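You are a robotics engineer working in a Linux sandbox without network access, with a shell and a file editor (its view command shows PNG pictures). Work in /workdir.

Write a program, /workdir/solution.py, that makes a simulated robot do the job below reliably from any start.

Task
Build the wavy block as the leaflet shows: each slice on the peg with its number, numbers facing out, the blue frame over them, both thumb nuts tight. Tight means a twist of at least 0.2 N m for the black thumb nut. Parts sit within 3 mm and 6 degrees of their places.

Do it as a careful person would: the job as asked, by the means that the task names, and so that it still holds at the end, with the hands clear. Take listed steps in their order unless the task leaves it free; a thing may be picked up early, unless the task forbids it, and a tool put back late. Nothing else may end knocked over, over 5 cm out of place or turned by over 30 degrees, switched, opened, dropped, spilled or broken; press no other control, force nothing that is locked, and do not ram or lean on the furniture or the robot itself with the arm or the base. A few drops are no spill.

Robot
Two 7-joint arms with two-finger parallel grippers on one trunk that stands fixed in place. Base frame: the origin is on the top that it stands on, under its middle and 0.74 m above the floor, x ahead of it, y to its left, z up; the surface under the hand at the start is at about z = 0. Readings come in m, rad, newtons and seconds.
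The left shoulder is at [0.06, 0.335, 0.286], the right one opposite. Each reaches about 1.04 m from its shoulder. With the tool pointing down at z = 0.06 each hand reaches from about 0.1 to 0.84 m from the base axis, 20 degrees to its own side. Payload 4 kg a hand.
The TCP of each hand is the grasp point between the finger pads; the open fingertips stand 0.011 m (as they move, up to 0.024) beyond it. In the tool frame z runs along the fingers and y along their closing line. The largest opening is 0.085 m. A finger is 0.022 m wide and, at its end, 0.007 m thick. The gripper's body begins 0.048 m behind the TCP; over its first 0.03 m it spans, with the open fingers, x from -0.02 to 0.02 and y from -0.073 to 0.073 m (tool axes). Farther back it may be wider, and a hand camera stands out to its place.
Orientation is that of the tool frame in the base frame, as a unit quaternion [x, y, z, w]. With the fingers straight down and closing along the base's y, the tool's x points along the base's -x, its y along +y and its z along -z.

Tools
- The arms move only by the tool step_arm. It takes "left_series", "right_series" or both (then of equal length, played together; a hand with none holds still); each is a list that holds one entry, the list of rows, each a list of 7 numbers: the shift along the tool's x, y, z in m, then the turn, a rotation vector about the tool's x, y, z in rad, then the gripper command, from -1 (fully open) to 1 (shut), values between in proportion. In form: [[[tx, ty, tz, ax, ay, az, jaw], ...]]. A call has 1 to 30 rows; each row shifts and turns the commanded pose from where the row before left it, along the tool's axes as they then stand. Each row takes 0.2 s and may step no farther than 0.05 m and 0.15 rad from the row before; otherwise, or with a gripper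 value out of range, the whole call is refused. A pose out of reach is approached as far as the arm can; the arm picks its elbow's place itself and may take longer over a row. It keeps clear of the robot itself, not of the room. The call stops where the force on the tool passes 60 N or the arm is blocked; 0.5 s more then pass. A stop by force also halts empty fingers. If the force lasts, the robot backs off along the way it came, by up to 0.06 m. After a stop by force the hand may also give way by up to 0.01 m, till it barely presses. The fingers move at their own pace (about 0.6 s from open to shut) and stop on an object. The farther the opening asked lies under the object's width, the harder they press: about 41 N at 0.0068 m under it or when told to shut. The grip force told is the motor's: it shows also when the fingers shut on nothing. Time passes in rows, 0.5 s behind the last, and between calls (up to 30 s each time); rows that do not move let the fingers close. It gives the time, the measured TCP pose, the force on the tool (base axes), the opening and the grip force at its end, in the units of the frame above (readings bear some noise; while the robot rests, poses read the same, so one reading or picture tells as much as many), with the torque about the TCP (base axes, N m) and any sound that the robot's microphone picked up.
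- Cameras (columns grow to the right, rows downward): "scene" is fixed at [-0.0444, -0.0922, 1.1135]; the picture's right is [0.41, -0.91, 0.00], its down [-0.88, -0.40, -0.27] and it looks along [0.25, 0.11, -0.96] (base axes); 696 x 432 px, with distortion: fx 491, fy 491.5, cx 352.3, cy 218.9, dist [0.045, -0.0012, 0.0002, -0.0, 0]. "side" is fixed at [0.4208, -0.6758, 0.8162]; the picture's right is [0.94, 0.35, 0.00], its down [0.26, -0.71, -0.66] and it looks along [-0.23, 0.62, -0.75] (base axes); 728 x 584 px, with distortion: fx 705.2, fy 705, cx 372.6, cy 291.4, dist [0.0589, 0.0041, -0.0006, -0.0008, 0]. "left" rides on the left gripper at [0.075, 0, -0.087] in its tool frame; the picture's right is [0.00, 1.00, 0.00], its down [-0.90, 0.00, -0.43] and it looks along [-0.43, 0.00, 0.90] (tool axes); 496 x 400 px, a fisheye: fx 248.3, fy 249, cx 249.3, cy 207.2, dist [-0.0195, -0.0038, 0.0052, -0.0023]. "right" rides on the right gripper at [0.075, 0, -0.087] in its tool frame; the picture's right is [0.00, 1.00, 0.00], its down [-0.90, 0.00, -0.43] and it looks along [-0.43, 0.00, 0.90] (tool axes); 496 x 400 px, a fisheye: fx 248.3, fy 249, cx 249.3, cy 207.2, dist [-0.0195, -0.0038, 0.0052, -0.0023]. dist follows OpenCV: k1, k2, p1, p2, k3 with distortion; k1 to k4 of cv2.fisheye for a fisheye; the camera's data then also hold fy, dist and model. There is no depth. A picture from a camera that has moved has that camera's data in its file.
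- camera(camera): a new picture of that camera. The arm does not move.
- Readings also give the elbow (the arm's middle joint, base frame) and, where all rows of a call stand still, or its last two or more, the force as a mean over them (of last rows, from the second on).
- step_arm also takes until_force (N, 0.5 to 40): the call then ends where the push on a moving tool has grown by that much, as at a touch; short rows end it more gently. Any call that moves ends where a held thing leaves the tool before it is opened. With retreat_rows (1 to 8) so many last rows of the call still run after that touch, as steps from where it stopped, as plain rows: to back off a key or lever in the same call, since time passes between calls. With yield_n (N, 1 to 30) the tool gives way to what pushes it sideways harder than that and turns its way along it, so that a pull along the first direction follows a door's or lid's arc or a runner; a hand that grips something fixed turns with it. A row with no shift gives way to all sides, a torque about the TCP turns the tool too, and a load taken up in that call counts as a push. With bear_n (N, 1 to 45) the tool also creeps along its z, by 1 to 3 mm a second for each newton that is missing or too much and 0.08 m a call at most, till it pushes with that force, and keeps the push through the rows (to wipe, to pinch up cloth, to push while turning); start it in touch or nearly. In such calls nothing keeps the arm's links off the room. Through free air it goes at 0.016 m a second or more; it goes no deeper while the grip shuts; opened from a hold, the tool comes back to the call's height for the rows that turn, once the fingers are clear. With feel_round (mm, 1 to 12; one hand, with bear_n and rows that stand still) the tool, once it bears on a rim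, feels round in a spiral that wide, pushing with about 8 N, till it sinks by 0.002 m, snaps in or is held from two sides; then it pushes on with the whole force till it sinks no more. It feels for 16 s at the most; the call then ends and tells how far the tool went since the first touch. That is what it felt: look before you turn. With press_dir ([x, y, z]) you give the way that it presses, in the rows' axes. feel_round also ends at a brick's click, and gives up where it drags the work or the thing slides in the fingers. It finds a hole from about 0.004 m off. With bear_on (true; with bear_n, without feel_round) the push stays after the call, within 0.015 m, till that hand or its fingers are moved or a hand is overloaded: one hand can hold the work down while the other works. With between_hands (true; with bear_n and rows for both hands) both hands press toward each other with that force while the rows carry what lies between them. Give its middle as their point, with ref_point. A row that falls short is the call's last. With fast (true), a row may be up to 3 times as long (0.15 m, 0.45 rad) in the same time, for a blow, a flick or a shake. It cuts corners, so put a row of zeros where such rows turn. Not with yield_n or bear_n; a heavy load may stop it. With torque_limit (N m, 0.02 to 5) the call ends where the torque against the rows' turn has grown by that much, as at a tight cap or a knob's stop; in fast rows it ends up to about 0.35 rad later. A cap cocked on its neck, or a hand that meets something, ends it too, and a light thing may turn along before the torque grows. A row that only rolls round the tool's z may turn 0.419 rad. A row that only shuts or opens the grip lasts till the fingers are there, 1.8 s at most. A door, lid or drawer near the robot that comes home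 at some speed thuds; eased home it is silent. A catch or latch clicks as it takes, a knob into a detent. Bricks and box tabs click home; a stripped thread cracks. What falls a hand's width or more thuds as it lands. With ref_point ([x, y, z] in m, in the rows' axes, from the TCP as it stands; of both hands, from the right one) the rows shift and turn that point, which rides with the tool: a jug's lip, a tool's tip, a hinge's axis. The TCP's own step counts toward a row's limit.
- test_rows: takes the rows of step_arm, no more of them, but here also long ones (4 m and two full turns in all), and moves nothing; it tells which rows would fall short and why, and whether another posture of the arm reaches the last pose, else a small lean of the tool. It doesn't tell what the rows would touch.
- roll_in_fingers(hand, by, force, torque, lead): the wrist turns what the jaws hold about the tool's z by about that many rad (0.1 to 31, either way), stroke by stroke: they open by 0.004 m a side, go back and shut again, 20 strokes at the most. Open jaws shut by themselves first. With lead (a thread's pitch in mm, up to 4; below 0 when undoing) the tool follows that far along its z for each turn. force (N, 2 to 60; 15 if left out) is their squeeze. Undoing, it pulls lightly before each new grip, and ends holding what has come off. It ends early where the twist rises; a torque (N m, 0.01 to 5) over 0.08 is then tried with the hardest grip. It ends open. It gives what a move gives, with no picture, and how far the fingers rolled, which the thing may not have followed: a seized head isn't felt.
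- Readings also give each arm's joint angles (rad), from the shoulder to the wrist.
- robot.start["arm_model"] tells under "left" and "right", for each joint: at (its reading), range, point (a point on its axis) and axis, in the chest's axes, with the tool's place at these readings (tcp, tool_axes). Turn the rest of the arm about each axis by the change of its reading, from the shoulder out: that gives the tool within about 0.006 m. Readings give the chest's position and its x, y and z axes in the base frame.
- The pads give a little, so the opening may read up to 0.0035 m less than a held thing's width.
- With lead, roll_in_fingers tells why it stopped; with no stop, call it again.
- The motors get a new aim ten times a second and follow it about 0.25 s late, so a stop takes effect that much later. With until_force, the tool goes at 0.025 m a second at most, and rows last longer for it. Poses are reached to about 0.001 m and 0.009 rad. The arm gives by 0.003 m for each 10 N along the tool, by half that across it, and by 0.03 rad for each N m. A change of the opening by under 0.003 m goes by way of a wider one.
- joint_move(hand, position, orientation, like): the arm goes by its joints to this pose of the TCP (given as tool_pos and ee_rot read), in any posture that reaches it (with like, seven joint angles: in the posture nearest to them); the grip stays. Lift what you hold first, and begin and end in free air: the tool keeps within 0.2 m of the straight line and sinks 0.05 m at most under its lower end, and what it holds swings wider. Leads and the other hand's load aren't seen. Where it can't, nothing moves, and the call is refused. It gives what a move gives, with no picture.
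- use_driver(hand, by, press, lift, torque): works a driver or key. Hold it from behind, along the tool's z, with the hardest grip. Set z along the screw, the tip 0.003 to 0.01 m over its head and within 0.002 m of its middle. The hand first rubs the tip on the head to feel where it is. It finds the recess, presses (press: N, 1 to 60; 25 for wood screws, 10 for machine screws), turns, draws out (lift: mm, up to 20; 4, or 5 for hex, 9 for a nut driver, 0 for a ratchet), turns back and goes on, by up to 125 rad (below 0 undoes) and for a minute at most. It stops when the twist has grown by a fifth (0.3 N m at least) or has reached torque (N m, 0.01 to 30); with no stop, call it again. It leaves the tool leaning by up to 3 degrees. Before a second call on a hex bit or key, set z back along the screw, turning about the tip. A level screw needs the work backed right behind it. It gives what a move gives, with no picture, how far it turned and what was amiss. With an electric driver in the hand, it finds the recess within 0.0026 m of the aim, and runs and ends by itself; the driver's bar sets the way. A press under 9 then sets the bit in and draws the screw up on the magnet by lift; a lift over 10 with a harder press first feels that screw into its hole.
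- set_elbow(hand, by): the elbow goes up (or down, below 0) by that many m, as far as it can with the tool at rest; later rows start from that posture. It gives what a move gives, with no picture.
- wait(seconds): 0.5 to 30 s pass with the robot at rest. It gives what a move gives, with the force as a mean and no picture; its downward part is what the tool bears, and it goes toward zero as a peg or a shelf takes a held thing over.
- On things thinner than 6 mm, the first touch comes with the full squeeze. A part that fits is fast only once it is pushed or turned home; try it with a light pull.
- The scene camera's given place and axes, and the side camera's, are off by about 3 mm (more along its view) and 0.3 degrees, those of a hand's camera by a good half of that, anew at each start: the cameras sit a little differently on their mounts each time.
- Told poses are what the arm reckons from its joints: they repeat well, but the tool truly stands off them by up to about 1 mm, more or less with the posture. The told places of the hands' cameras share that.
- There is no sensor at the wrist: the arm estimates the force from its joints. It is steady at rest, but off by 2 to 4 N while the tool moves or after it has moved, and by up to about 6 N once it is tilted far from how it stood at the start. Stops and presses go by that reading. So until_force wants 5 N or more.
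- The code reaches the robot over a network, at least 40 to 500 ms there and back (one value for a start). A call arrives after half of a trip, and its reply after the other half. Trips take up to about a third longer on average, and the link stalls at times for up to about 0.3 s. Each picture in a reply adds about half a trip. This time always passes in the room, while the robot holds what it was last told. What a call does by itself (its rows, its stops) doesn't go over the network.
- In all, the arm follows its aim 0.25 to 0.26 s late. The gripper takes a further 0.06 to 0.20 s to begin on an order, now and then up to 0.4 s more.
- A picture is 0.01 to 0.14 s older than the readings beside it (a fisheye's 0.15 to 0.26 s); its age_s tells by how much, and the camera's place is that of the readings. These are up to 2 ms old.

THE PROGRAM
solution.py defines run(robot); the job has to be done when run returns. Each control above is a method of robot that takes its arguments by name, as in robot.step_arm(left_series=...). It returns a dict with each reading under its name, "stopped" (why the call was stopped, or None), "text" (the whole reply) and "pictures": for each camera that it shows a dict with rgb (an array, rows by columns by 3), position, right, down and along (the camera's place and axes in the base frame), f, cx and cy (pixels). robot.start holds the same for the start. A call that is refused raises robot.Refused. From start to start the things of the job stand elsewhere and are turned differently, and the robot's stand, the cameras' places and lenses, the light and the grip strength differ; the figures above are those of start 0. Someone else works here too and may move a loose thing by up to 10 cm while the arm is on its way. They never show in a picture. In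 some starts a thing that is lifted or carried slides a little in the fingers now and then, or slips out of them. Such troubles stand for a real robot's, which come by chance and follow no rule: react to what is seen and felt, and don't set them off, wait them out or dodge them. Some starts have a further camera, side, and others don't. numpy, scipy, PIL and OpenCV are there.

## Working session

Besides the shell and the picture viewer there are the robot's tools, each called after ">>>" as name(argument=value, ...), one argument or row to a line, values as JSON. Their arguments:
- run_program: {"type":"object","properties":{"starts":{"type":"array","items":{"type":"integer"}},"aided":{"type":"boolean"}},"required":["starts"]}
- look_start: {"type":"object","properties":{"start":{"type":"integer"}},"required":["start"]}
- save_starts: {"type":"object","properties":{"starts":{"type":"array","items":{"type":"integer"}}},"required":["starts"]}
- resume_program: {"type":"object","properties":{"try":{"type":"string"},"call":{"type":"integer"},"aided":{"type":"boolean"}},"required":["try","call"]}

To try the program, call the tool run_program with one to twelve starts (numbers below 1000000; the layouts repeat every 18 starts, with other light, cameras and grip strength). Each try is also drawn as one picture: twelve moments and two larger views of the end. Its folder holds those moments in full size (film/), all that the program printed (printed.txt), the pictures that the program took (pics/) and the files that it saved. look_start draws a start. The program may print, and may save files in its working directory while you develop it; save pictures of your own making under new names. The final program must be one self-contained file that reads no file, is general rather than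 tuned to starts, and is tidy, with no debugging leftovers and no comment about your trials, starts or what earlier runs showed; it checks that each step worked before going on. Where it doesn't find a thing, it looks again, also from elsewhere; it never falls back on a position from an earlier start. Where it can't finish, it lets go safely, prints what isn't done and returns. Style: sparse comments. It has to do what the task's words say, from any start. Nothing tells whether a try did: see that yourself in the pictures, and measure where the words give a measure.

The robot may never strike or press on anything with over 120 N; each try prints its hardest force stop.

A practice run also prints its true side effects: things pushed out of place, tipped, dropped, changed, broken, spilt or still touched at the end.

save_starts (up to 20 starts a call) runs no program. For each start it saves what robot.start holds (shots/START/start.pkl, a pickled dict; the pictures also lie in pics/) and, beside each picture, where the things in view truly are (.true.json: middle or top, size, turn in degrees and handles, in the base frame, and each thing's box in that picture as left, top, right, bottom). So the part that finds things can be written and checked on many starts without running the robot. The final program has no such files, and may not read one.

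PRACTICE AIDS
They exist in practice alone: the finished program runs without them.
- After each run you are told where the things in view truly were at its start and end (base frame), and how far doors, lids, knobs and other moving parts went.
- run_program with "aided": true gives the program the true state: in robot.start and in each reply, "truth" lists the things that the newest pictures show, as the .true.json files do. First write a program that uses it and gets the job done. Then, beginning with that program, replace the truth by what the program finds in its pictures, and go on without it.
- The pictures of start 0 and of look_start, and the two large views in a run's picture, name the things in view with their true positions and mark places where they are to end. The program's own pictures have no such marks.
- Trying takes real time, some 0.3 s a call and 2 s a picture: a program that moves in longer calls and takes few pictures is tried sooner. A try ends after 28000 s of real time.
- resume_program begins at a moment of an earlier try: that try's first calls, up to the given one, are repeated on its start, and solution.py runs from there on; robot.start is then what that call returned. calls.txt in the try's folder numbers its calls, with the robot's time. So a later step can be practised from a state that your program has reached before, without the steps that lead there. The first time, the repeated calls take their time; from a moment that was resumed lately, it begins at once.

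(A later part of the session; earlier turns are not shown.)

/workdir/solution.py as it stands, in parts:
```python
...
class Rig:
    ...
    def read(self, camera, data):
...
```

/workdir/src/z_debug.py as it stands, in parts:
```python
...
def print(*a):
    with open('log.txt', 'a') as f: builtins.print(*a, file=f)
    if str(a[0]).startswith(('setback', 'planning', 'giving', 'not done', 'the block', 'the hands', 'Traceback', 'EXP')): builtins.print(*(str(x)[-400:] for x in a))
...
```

>>> run_program(
  starts=[78,79,80,81,82,83,84,85,86,87,88,89],
)

```text
start 78: the program ran to its end; ended at 964 s after 328 calls; force stops 0; side effects: none; picture: runs/036_start78/film.png
truly, at the start (base frame, m): block slice middle [0.29, -0.337, 0.026], turned 87.0 degrees; block slice middle [0.188, 0.129, 0.022], turned 104.0 degrees; block slice middle [0.193, -0.143, 0.029], turned 120.0 degrees; block slice middle [0.345, 0.264, 0.034], turned -83.0 degrees; block slice middle [0.232, -0.269, 0.035], turned -162.0 degrees; block slice middle [0.158, -0.356, 0.034], turned -115.0 degrees; block slice middle [0.485, 0.229, 0.029], turned -112.0 degrees; block slice middle [0.354, 0.186, 0.027], turned 69.0 degrees; blue clamp frame middle [0.43, -0.055, 0.007], turned -89.0 degrees; black thumb nut middle [0.135, 0.035, 0.008], turned -53.0 degrees; black thumb nut middle [0.36, -0.346, 0.008], turned -69.0 degrees; leaflet middle [0.599, -0.063, 0.133], turned -91.0 degrees; filament spool middle [0.605, -0.51, 0.033], turned 90.0 degrees
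truly, at the end (base frame, m): block slice middle [0.29, 0.025, 0.037], turned -90.0 degrees; block slice middle [0.29, 0.007, 0.034], turned -90.0 degrees; block slice middle [0.29, -0.012, 0.04], turned -90.0 degrees; block slice middle [0.29, -0.031, 0.046], turned -90.0 degrees; block slice middle [0.29, -0.049, 0.047], turned -90.0 degrees; block slice middle [0.29, -0.068, 0.046], turned -90.0 degrees; block slice middle [0.29, -0.086, 0.041], turned -90.0 degrees; block slice middle [0.29, -0.105, 0.039], turned -90.0 degrees; blue clamp frame middle [0.291, -0.041, 0.027], turned -90.0 degrees; black thumb nut middle [0.29, -0.154, 0.041], turned -50.0 degrees; black thumb nut middle [0.29, 0.074, 0.041], turned 154.0 degrees; leaflet middle [0.599, -0.063, 0.133], turned -91.0 degrees; filament spool middle [0.605, -0.51, 0.033], turned 90.0 degrees
the block is built

start 79: the program ran to its end; ended at 1054 s after 353 calls; force stops 0; side effects: none; picture: runs/036_start79/film.png
truly, at the start (base frame, m): block slice middle [0.36, -0.051, 0.026], turned -6.0 degrees; block slice middle [0.148, 0.534, 0.022], turned -162.0 degrees; block slice middle [0.125, 0.0, 0.029], turned -140.0 degrees; block slice middle [0.307, 0.501, 0.034], turned -65.0 degrees; block slice middle [0.136, -0.199, 0.035], turned 95.0 degrees; block slice middle [0.388, -0.145, 0.034], turned -64.0 degrees; block slice middle [0.339, 0.574, 0.029], turned 76.0 degrees; block slice middle [0.447, 0.48, 0.027], turned -79.0 degrees; blue clamp frame middle [0.423, 0.16, 0.007], turned -88.0 degrees; black thumb nut middle [0.324, 0.422, 0.008], turned -48.0 degrees; black thumb nut middle [0.303, -0.22, 0.008], turned -91.0 degrees; leaflet middle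 [0.587, 0.098, 0.133], turned -87.0 degrees; filament spool middle [0.605, -0.31, 0.033], turned 90.0 degrees
truly, at the end (base frame, m): block slice middle [0.29, 0.225, 0.037], turned -90.0 degrees; block slice middle [0.29, 0.206, 0.034], turned -90.0 degrees; block slice middle [0.29, 0.188, 0.04], turned -90.0 degrees; block slice middle [0.29, 0.169, 0.046], turned -89.0 degrees; block slice middle [0.29, 0.151, 0.047], turned -90.0 degrees; block slice middle [0.29, 0.132, 0.046], turned -90.0 degrees; block slice middle [0.29, 0.114, 0.041], turned -90.0 degrees; block slice middle [0.29, 0.095, 0.039], turned -90.0 degrees; blue clamp frame middle [0.291, 0.159, 0.027], turned -90.0 degrees; black thumb nut middle [0.29, 0.274, 0.041], turned 90.0 degrees; black thumb nut middle [0.29, 0.046, 0.041], turned 32.0 degrees; leaflet middle [0.587, 0.098, 0.133], turned -87.0 degrees; filament spool middle [0.605, 0.63, 0.033], turned 90.0 degrees
planning anew: the nut has moved
the block is built

start 80: the program ran to its end; ended at 1199 s after 394 calls; force stops 0; side effects: none; picture: runs/036_start80/film.png
truly, at the start (base frame, m): block slice middle [0.324, -0.216, 0.026], turned -45.0 degrees; block slice middle [-0.039, 0.239, 0.022], turned 27.0 degrees; block slice middle [0.071, -0.109, 0.029], turned -141.0 degrees; block slice middle [0.19, 0.399, 0.034], turned -87.0 degrees; block slice middle [0.056, -0.194, 0.035], turned 68.0 degrees; block slice middle [0.17, -0.183, 0.034], turned -72.0 degrees; block slice middle [0.264, 0.528, 0.029], turned -26.0 degrees; block slice middle [0.193, 0.309, 0.027], turned 77.0 degrees; blue clamp frame middle [0.323, 0.053, 0.007], turned -90.0 degrees; black thumb nut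 middle [0.105, 0.034, 0.008], turned -78.0 degrees; black thumb nut middle [0.281, -0.349, 0.008], turned 37.0 degrees; leaflet middle [0.49, -0.024, 0.133], turned -90.0 degrees; filament spool middle [0.505, -0.41, 0.033], turned 90.0 degrees
truly, at the end (base frame, m): block slice middle [0.19, 0.125, 0.038], turned -90.0 degrees; block slice middle [0.19, 0.107, 0.034], turned -90.0 degrees; block slice middle [0.19, 0.088, 0.04], turned -90.0 degrees; block slice middle [0.19, 0.069, 0.046], turned -89.0 degrees; block slice middle [0.19, 0.051, 0.047], turned -90.0 degrees; block slice middle [0.19, 0.032, 0.046], turned -90.0 degrees; block slice middle [0.19, 0.014, 0.041], turned -90.0 degrees; block slice middle [0.19, -0.005, 0.039], turned -90.0 degrees; blue clamp frame middle [0.19, 0.06, 0.027], turned -90.0 degrees; black thumb nut middle [0.19, -0.054, 0.041], turned 73.0 degrees; black thumb nut middle [0.19, 0.174, 0.041], turned -82.0 degrees; leaflet middle [0.49, -0.024, 0.133], turned -90.0 degrees; filament spool middle [0.505, -0.41, 0.033], turned 90.0 degrees
the block is built

start 81: the program ran to its end; ended at 1183 s after 422 calls; force stops 0; side effects: none; picture: runs/036_start81/film.png
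truly, at the start (base frame, m): block slice middle [0.322, -0.174, 0.026], turned 85.0 degrees; block slice middle [0.144, 0.244, 0.022], turned 152.0 degrees; block slice middle [0.1, -0.097, 0.029], turned -30.0 degrees; block slice middle [0.46, 0.333, 0.034], turned -78.0 degrees; block slice middle [0.411, -0.198, 0.035], turned 90.0 degrees; block slice middle [0.162, -0.19, 0.034], turned -74.0 degrees; block slice middle [0.298, 0.384, 0.029], turned -161.0 degrees; block slice middle [0.329, 0.502, 0.027], turned -73.0 degrees; blue clamp frame middle [0.445, 0.031, 0.007], turned -95.0 degrees; black thumb nut middle [0.335, 0.284, 0.008], turned -84.0 degrees; black thumb nut middle [0.267, -0.317, 0.008], turned 78.0 degrees; leaflet middle [0.627, 0.102, 0.133], turned -88.0 degrees; filament spool middle [0.605, -0.41, 0.033], turned 90.0 degrees
truly, at the end (base frame, m): block slice middle [0.29, 0.125, 0.037], turned -90.0 degrees; block slice middle [0.29, 0.107, 0.034], turned -90.0 degrees; block slice middle [0.29, 0.088, 0.04], turned -90.0 degrees; block slice middle [0.29, 0.069, 0.046], turned -90.0 degrees; block slice middle [0.29, 0.051, 0.047], turned -90.0 degrees; block slice middle [0.29, 0.032, 0.046], turned -90.0 degrees; block slice middle [0.29, 0.014, 0.041], turned -90.0 degrees; block slice middle [0.29, -0.005, 0.039], turned -90.0 degrees; blue clamp frame middle [0.29, 0.059, 0.027], turned -90.0 degrees; black thumb nut middle [0.29, 0.174, 0.041], turned -33.0 degrees; black thumb nut middle [0.29, -0.054, 0.041], turned -133.0 degrees; leaflet middle [0.627, 0.102, 0.133], turned -88.0 degrees
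setback: joint_move was refused: it found no way there; nothing moved
setback: the slice slipped out of the fingers
planning anew: the nut has moved
the block is built

start 82: the program ran to its end; ended at 1005 s after 353 calls; force stops 0; side effects: none; picture: runs/036_start82/film.png
truly, at the start (base frame, m): block slice middle [0.315, -0.382, 0.026], turned 111.0 degrees; block slice middle [0.245, 0.198, 0.022], turned 150.0 degrees; block slice middle [0.406, -0.397, 0.029], turned 175.0 degrees; block slice middle [0.362, 0.254, 0.034], turned -69.0 degrees; block slice middle [0.24, -0.486, 0.035], turned 79.0 degrees; block slice middle [0.179, -0.312, 0.034], turned -70.0 degrees; block slice middle [0.076, -0.112, 0.029], turned -106.0 degrees; block slice middle [0.144, 0.202, 0.027], turned 173.0 degrees; blue clamp frame middle [0.375, -0.149, 0.007], turned -96.0 degrees; black thumb nut middle [0.422, 0.161, 0.008], turned -43.0 degrees; black thumb nut middle [0.244, -0.327, 0.008], turned 171.0 degrees; leaflet middle [0.552, -0.109, 0.133], turned -93.0 degrees; filament spool middle [0.555, -0.56, 0.033], turned 90.0 degrees
truly, at the end (base frame, m): block slice middle [0.24, -0.025, 0.037], turned -90.0 degrees; block slice middle [0.24, -0.044, 0.034], turned -90.0 degrees; block slice middle [0.24, -0.062, 0.04], turned -90.0 degrees; block slice middle [0.24, -0.081, 0.046], turned -90.0 degrees; block slice middle [0.24, -0.099, 0.047], turned -90.0 degrees; block slice middle [0.24, -0.118, 0.046], turned -90.0 degrees; block slice middle [0.24, -0.137, 0.041], turned -90.0 degrees; block slice middle [0.24, -0.155, 0.039], turned -89.0 degrees; blue clamp frame middle [0.24, -0.09, 0.027], turned -90.0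 degrees; black thumb nut middle [0.24, 0.024, 0.041], turned -142.0 degrees; black thumb nut middle [0.24, -0.204, 0.041], turned -37.0 degrees; leaflet middle [0.552, -0.109, 0.133], turned -93.0 degrees
the block is built

start 83: the program ran to its end; ended at 890 s after 317 calls; force stops 0; side effects: none; picture: runs/036_start83/film.png
truly, at the start (base frame, m): block slice middle [0.275, -0.31, 0.026], turned -52.0 degrees; block slice middle [0.151, -0.066, 0.022], turned 171.0 degrees; block slice middle [0.514, -0.296, 0.029], turned 121.0 degrees; block slice middle [0.344, 0.18, 0.034], turned -85.0 degrees; block slice middle [0.358, -0.263, 0.035], turned -56.0 degrees; block slice middle [0.188, -0.209, 0.034], turned -119.0 degrees; block slice middle [0.184, 0.17, 0.029], turned -103.0 degrees; block slice middle [0.395, 0.268, 0.027], turned -58.0 degrees; blue clamp frame middle [0.427, -0.04, 0.007], turned -91.0 degrees; black thumb nut middle [0.296, 0.326, 0.008], turned -82.0 degrees; black thumb nut middle [0.42, -0.327, 0.008], turned 29.0 degrees; leaflet middle [0.597, -0.024, 0.133], turned -93.0 degrees; filament spool middle [0.605, -0.51, 0.033], turned 90.0 degrees
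truly, at the end (base frame, m): block slice middle [0.29, 0.025, 0.037], turned -89.0 degrees; block slice middle [0.29, 0.006, 0.034], turned -90.0 degrees; block slice middle [0.29, -0.012, 0.04], turned -90.0 degrees; block slice middle [0.29, -0.031, 0.046], turned -90.0 degrees; block slice middle [0.29, -0.049, 0.047], turned -90.0 degrees; block slice middle [0.29, -0.068, 0.046], turned -90.0 degrees; block slice middle [0.29, -0.086, 0.041], turned -90.0 degrees; block slice middle [0.29, -0.105, 0.039], turned -90.0 degrees; blue clamp frame middle [0.29, -0.039, 0.027], turned -90.0 degrees; black thumb nut middle [0.29, -0.154, 0.041], turned 14.0 degrees; black thumb nut middle [0.29, 0.074, 0.041], turned -93.0 degrees; leaflet middle [0.597, -0.024, 0.133], turned -93.0 degrees
planning anew: the slice is not as it seemed
the block is built

start 84: the program ran to its end; ended at 927 s after 332 calls; force stops 0; side effects: none; picture: runs/036_start84/film.png
truly, at the start (base frame, m): block slice middle [0.459, -0.458, 0.026], turned -174.0 degrees; block slice middle [0.096, 0.098, 0.022], turned 62.0 degrees; block slice middle [0.233, -0.343, 0.029], turned -95.0 degrees; block slice middle [0.401, 0.121, 0.034], turned -54.0 degrees; block slice middle [0.33, -0.497, 0.035], turned 86.0 degrees; block slice middle [0.135, -0.387, 0.034], turned -80.0 degrees; block slice middle [0.273, 0.088, 0.029], turned -180.0 degrees; block slice middle [0.484, 0.142, 0.027], turned 114.0 degrees; blue clamp frame middle [0.456, -0.105, 0.007], turned -90.0 degrees; black thumb nut middle [0.167, 0.177, 0.008], turned 47.0 degrees; black thumb nut middle [0.334, -0.443, 0.008], turned -53.0 degrees; filament spool middle [0.605, -0.61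, 0.033], turned 90.0 degrees; leaflet middle [0.612, -0.173, 0.133], turned -91.0 degrees
truly, at the end (base frame, m): block slice middle [0.29, -0.075, 0.037], turned -90.0 degrees; block slice middle [0.29, -0.094, 0.034], turned -90.0 degrees; block slice middle [0.29, -0.112, 0.04], turned -90.0 degrees; block slice middle [0.29, -0.131, 0.046], turned -90.0 degrees; block slice middle [0.29, -0.149, 0.047], turned -90.0 degrees; block slice middle [0.29, -0.168, 0.046], turned -90.0 degrees; block slice middle [0.29, -0.187, 0.041], turned -90.0 degrees; block slice middle [0.29, -0.205, 0.039], turned -90.0 degrees; blue clamp frame middle [0.289, -0.139, 0.027], turned -90.0 degrees; black thumb nut middle [0.29, -0.026, 0.041], turned -169.0 degrees; black thumb nut middle [0.29, -0.254, 0.041], turned 167.0 degrees; leaflet middle [0.612, -0.173, 0.133], turned -91.0 degrees; filament spool middle [0.605, -0.61, 0.033], turned 90.0 degrees
the block is built

start 85: the program ran to its end; ended at 1115 s after 384 calls; force stops 0; side effects: none; picture: runs/036_start85/film.png
truly, at the start (base frame, m): block slice middle [0.104, -0.033, 0.026], turned 152.0 degrees; block slice middle [0.383, 0.329, 0.022], turned 102.0 degrees; block slice middle [0.133, 0.091, 0.029], turned -25.0 degrees; block slice middle [0.287, 0.329, 0.034], turned -86.0 degrees; block slice middle [0.368, -0.115, 0.035], turned 139.0 degrees; block slice middle [0.367, -0.205, 0.034], turned -71.0 degrees; block slice middle [0.313, 0.272, 0.029], turned 110.0 degrees; block slice middle [0.287, 0.468, 0.027], turned 6.0 degrees; blue clamp frame middle [0.429, 0.094, 0.007], turned 89.0 degrees; black thumb nut middle [0.425, 0.429, 0.008], turned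 -15.0 degrees; black thumb nut middle [0.287, -0.215, 0.008], turned -150.0 degrees; leaflet middle [0.628, 0.04, 0.133], turned -91.0 degrees; filament spool middle [0.605, 0.53, 0.033], turned 90.0 degrees; filament spool middle [0.605, -0.41, 0.033], turned 90.0 degrees
truly, at the end (base frame, m): block slice middle [0.29, 0.125, 0.037], turned -90.0 degrees; block slice middle [0.29, 0.106, 0.034], turned -90.0 degrees; block slice middle [0.29, 0.088, 0.04], turned -90.0 degrees; block slice middle [0.29, 0.069, 0.046], turned -90.0 degrees; block slice middle [0.29, 0.051, 0.047], turned -90.0 degrees; block slice middle [0.29, 0.032, 0.046], turned -90.0 degrees; block slice middle [0.29, 0.014, 0.041], turned -90.0 degrees; block slice middle [0.29, -0.005, 0.039], turned -90.0 degrees; blue clamp frame middle [0.291, 0.059, 0.027], turned 90.0 degrees; black thumb nut middle [0.29, -0.054, 0.041], turned -58.0 degrees; black thumb nut middle [0.29, 0.174, 0.041], turned -106.0 degrees; filament spool middle [0.605, 0.53, 0.033], turned 90.0 degrees; leaflet middle [0.628, 0.04, 0.133], turned -91.0 degrees
setback: the slice slipped out of the fingers
setback: the slice slipped out of the fingers
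setback: the nut slipped out of the fingers
the block is built

start 86: the program ran to its end; ended at 1098 s after 349 calls; force stops 0; side effects: none; picture: runs/036_start86/film.png
truly, at the start (base frame, m): block slice middle [0.283, -0.339, 0.026], turned -152.0 degrees; block slice middle [0.352, 0.339, 0.022], turned -55.0 degrees; block slice middle [0.226, -0.167, 0.029], turned -112.0 degrees; block slice middle [0.286, 0.237, 0.034], turned -44.0 degrees; block slice middle [0.477, -0.226, 0.035], turned -17.0 degrees; block slice middle [0.278, -0.225, 0.034], turned -109.0 degrees; block slice middle [0.041, 0.237, 0.029], turned 69.0 degrees; block slice middle [0.108, 0.122, 0.027], turned 156.0 degrees; blue clamp frame middle [0.376, 0.044, 0.007], turned -89.0 degrees; black thumb nut middle [0.428, 0.204, 0.008], turned 5.0 degrees; black thumb nut middle [0.377, -0.276, 0.008], turned -47.0 degrees; leaflet middle [0.556, 0.093, 0.133], turned -90.0 degrees; filament spool middle [0.555, -0.46, 0.033], turned 90.0 degrees
truly, at the end (base frame, m): block slice middle [0.24, 0.075, 0.037], turned -90.0 degrees; block slice middle [0.24, 0.056, 0.034], turned -90.0 degrees; block slice middle [0.24, 0.038, 0.04], turned -90.0 degrees; block slice middle [0.24, 0.019, 0.046], turned -90.0 degrees; block slice middle [0.24, 0.001, 0.047], turned -90.0 degrees; block slice middle [0.24, -0.018, 0.046], turned -90.0 degrees; block slice middle [0.24, -0.037, 0.041], turned -90.0 degrees; block slice middle [0.24, -0.055, 0.039], turned -90.0 degrees; blue clamp frame middle [0.241, 0.01, 0.027], turned -90.0 degrees; black thumb nut middle [0.24, 0.124, 0.041], turned -173.0 degrees; black thumb nut middle [0.24, -0.104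, 0.041], turned -87.0 degrees; filament spool middle [0.555, 0.48, 0.033], turned 90.0 degrees; leaflet middle [0.556, 0.093, 0.133], turned -90.0 degrees
setback: the slice slipped out of the fingers
the block is built

start 87: the program ran to its end; ended at 990 s after 374 calls; force stops 0; side effects: none; picture: runs/036_start87/film.png
truly, at the start (base frame, m): block slice middle [0.36, -0.27, 0.026], turned 140.0 degrees; block slice middle [0.404, 0.415, 0.022], turned 171.0 degrees; block slice middle [0.123, -0.005, 0.029], turned -105.0 degrees; block slice middle [0.262, 0.351, 0.034], turned -68.0 degrees; block slice middle [0.165, -0.2, 0.035], turned 14.0 degrees; block slice middle [0.403, -0.131, 0.034], turned -101.0 degrees; block slice middle [0.151, 0.173, 0.029], turned 43.0 degrees; block slice middle [0.169, 0.444, 0.027], turned -30.0 degrees; blue clamp frame middle [0.427, 0.193, 0.007], turned -95.0 degrees; black thumb nut middle [0.269, 0.423, 0.008], turned -65.0 degrees; black thumb nut middle [0.307, -0.106, 0.008], turned 128.0 degrees; leaflet middle [0.612, 0.237, 0.133], turned -92.0 degrees; filament spool middle [0.605, -0.31, 0.033], turned 90.0 degrees
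truly, at the end (base frame, m): block slice middle [0.29, 0.225, 0.037], turned -90.0 degrees; block slice middle [0.29, 0.207, 0.034], turned -90.0 degrees; block slice middle [0.29, 0.188, 0.04], turned -90.0 degrees; block slice middle [0.29, 0.169, 0.046], turned -90.0 degrees; block slice middle [0.29, 0.151, 0.047], turned -90.0 degrees; block slice middle [0.29, 0.132, 0.046], turned -90.0 degrees; block slice middle [0.29, 0.114, 0.041], turned -90.0 degrees; block slice middle [0.29, 0.095, 0.039], turned -90.0 degrees; blue clamp frame middle [0.29, 0.16, 0.027], turned -90.0 degrees; black thumb nut middle [0.29, 0.274, 0.041], turned -3.0 degrees; black thumb nut middle [0.29, 0.046, 0.041], turned 129.0 degrees; filament spool middle [0.605, -0.31, 0.033], turned 90.0 degrees; leaflet middle [0.612, 0.237, 0.133], turned -92.0 degrees
the block is built

start 88: the program ran to its end; ended at 1112 s after 357 calls; force stops 0; side effects: none; picture: runs/036_start88/film.png
truly, at the start (base frame, m): block slice middle [0.157, -0.171, 0.026], turned -71.0 degrees; block slice middle [0.317, 0.34, 0.022], turned -177.0 degrees; block slice middle [0.286, -0.166, 0.029], turned -55.0 degrees; block slice middle [0.483, 0.305, 0.034], turned -90.0 degrees; block slice middle [0.47, -0.244, 0.035], turned 132.0 degrees; block slice middle [0.376, -0.266, 0.034], turned -94.0 degrees; block slice middle [0.157, 0.211, 0.029], turned 174.0 degrees; block slice middle [0.159, 0.021, 0.027], turned -119.0 degrees; blue clamp frame middle [0.432, 0.133, 0.007], turned -89.0 degrees; black thumb nut middle [0.225, 0.389, 0.008], turned -180.0 degrees; black thumb nut middle [0.141, -0.272, 0.008], turned 95.0 degrees; leaflet middle [0.614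, 0.031, 0.133], turned -86.0 degrees; filament spool middle [0.605, -0.41, 0.033], turned 90.0 degrees
truly, at the end (base frame, m): block slice middle [0.29, 0.125, 0.037], turned -90.0 degrees; block slice middle [0.29, 0.106, 0.034], turned -90.0 degrees; block slice middle [0.29, 0.088, 0.04], turned -91.0 degrees; block slice middle [0.29, 0.069, 0.046], turned -90.0 degrees; block slice middle [0.29, 0.051, 0.047], turned -90.0 degrees; block slice middle [0.29, 0.032, 0.046], turned -90.0 degrees; block slice middle [0.29, 0.014, 0.041], turned -90.0 degrees; block slice middle [0.29, -0.005, 0.039], turned -90.0 degrees; blue clamp frame middle [0.291, 0.059, 0.027], turned -90.0 degrees; black thumb nut middle [0.29, 0.174, 0.041], turned 155.0 degrees; black thumb nut middle [0.29, -0.054, 0.041], turned -141.0 degrees; leaflet middle [0.614, 0.031, 0.133], turned -86.0 degrees; filament spool middle [0.605, 0.53, 0.033], turned 90.0 degrees
setback: joint_move was refused: it found no way there; nothing moved
the block is built

start 89: the program ran to its end; ended at 1022 s after 345 calls; force stops 0; side effects: none; picture: runs/036_start89/film.png
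truly, at the start (base frame, m): block slice middle [0.152, -0.168, 0.026], turned 32.0 degrees; block slice middle [0.159, 0.323, 0.022], turned -50.0 degrees; block slice middle [0.326, -0.328, 0.029], turned -138.0 degrees; block slice middle [0.429, 0.301, 0.034], turned -84.0 degrees; block slice middle [0.289, -0.468, 0.035], turned -83.0 degrees; block slice middle [0.237, -0.28, 0.034], turned -91.0 degrees; block slice middle [0.123, 0.167, 0.029], turned 125.0 degrees; block slice middle [0.273, 0.176, 0.027], turned 98.0 degrees; blue clamp frame middle [0.436, -0.045, 0.007], turned -83.0 degrees; black thumb nut middle [0.243, 0.286, 0.008], turned -36.0 degrees; black thumb nut middle [0.407, -0.217, 0.008], turned -169.0 degrees; leaflet middle [0.614, -0.104, 0.133], turned -89.0 degrees; filament spool middle [0.605, -0.51, 0.033], turned 90.0 degrees
truly, at the end (base frame, m): block slice middle [0.29, 0.025, 0.037], turned -90.0 degrees; block slice middle [0.29, 0.007, 0.034], turned -90.0 degrees; block slice middle [0.29, -0.012, 0.04], turned -90.0 degrees; block slice middle [0.29, -0.03, 0.046], turned -90.0 degrees; block slice middle [0.29, -0.049, 0.047], turned -90.0 degrees; block slice middle [0.29, -0.067, 0.046], turned -90.0 degrees; block slice middle [0.29, -0.086, 0.041], turned -89.0 degrees; block slice middle [0.29, -0.105, 0.039], turned -90.0 degrees; blue clamp frame middle [0.29, -0.039, 0.027], turned -90.0 degrees; black thumb nut middle [0.29, 0.074, 0.041], turned 109.0 degrees; black thumb nut middle [0.29, -0.154, 0.041], turned -52.0 degrees; leaflet middle [0.614, -0.104, 0.133], turned -89.0 degrees
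setback: the slice slipped out of the fingers
the block is built
```

View /workdir/runs/036_start85/film.png

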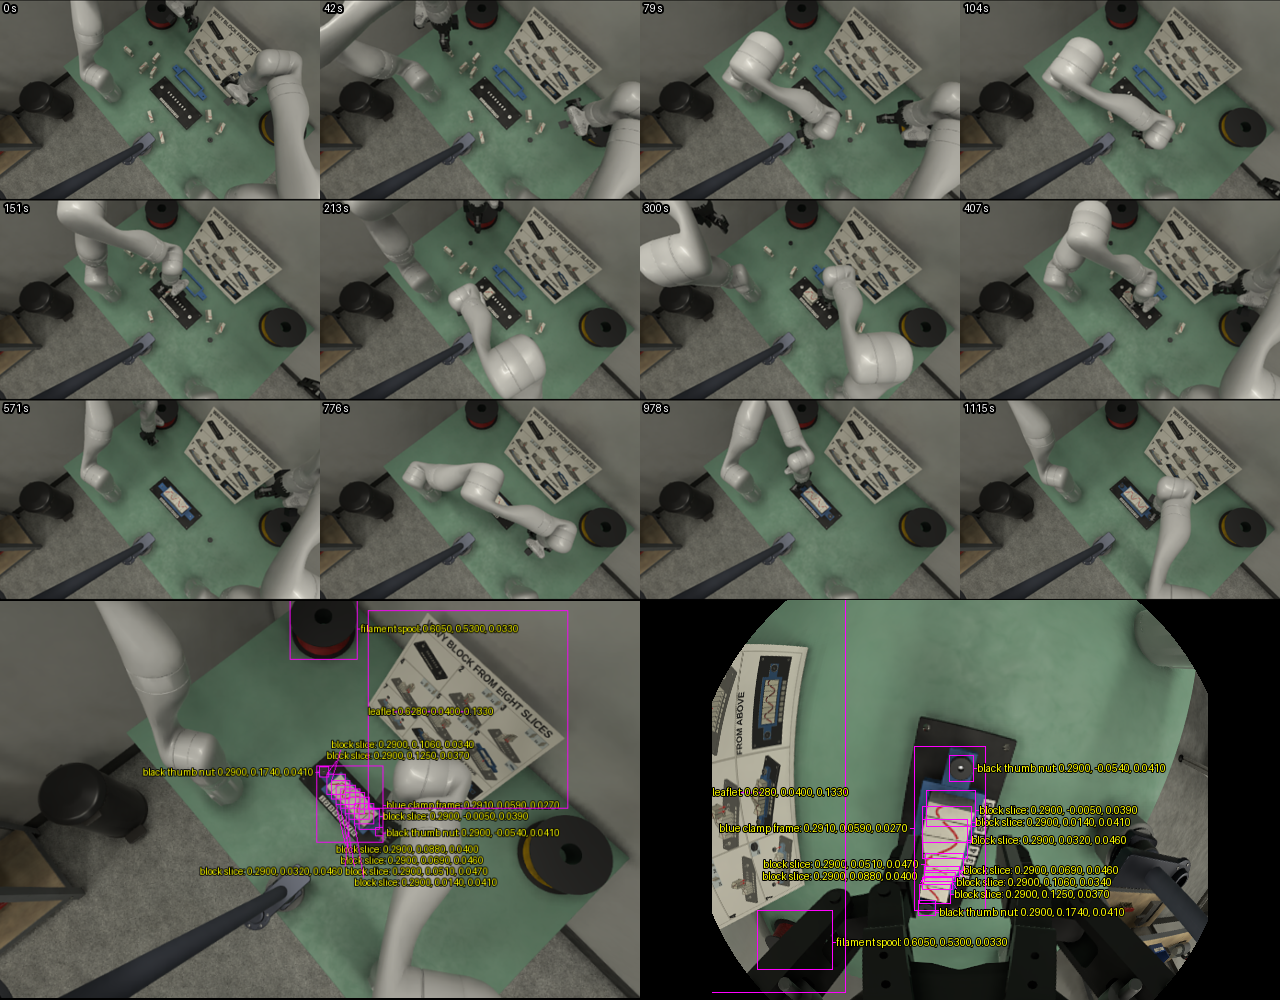

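```bash
cd /workdir && cmp solution.py runs/036_start89/solution.py && echo "same as the build that ran"; grep -n -i -E "open\(|pickle|truth|\.json|np\.load|imread|imwrite|start ?[0-9]|debug|TODO|trial|earlier run" solution.py; echo "long lines: $(awk 'length>130' solution.py | wc -l)"; grep -n "^import\|^from" solution.py; python3 - <<'E'
import ast,re,collections
src=open('/workdir/solution.py').read()
t=ast.parse(src)
names=collections.Counter(re.findall(r"[A-Za-z_][A-Za-z_0-9]*",src))
defs=set()
for n in ast.walk(t):
    if isinstance(n,(ast.FunctionDef,ast.ClassDef)): defs.add(n.name)
for n in t.body:
    if isinstance(n,ast.Assign):
        for x in ast.walk(n.targets[0]):
            if isinstance(x,ast.Name): defs.add(x.id)
    if isinstance(n,(ast.Import,ast.ImportFrom)):
        for a in n.names: defs.add((a.asname or a.name).split('.')[0])
print('unused:',[d for d in defs if names[d]<2 and not d.startswith('__')])
E
grep -n "#" solution.py | cut -c1-170; for s in 78 79 80 81 82 83 84 85 86 87 88 89; do echo -n "$s rolls: $(grep -c roll_in runs/036_start$s/calls.txt)  "; done; ls runs/036_start85/film
```

```text
same as the build that ran
long lines: 0
1:import collections
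2:import functools
3:import itertools
4:import re
6:import cv2
7:import numpy as np
8:from scipy import ndimage
9:from scipy.optimize import linear_sum_assignment
10:from scipy.spatial.transform import Rotation
unused: ['run']
21:# ---------------------------------------------------------------- rigid motions
96:# ---------------------------------------------------------------- cameras
155:# ---------------------------------------------------------------- arms
262:# ---------------------------------------------------------------- distances
290:# ---------------------------------------------------------------- the parts, in mm in their own frames
294:# Height of each slice's top at its left edge, middle and right edge: on the numbered end, then on the far end.
463:# ---------------------------------------------------------------- fitting a part's edges to pictures
670:# ---------------------------------------------------------------- finding a part in a picture
788:# ---------------------------------------------------------------- what stands where
796:# For each kind: the shapes to look for, each with the way that it stands and the turns to try.
986:    # Which slice is which
1022:# ---------------------------------------------------------------- things that have fallen
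1024:# For each kind: its colour, the kinds that could be taken for it or hide it, and its ways to rest, as turns in degrees.
1146:# ---------------------------------------------------------------- moving without touching
1203:    # Clearance and postures
1315:    # Commands
1446:# ---------------------------------------------------------------- choosing a hand and a grasp
1666:# ---------------------------------------------------------------- the job
1673:# Its bevelled edges make a slice look this much farther from the camera than it is.
1675:# The twists tried in turn are over the 0.2 N m asked for, since the arm feels them only roughly.
1677:# A nut that has just caught bears lightly on the frame after this many rad; alone, it would tip the frame beyond that.
1732:    # Looking
1847:    # Taking and letting go
1991:    # Fitting
2059:    # The nuts
78 rolls: 9  79 rolls: 10  80 rolls: 14  81 rolls: 12  82 rolls: 8  83 rolls: 8  84 rolls: 8  85 rolls: 10  86 rolls: 10  87 rolls: 9  88 rolls: 8  89 rolls: 10  00_0s.png
01_42s.png
02_79s.png
03_104s.png
04_151s.png
05_213s.png
06_300s.png
07_407s.png
08_571s.png
09_776s.png
10_978s.png
11_1115s.png
```

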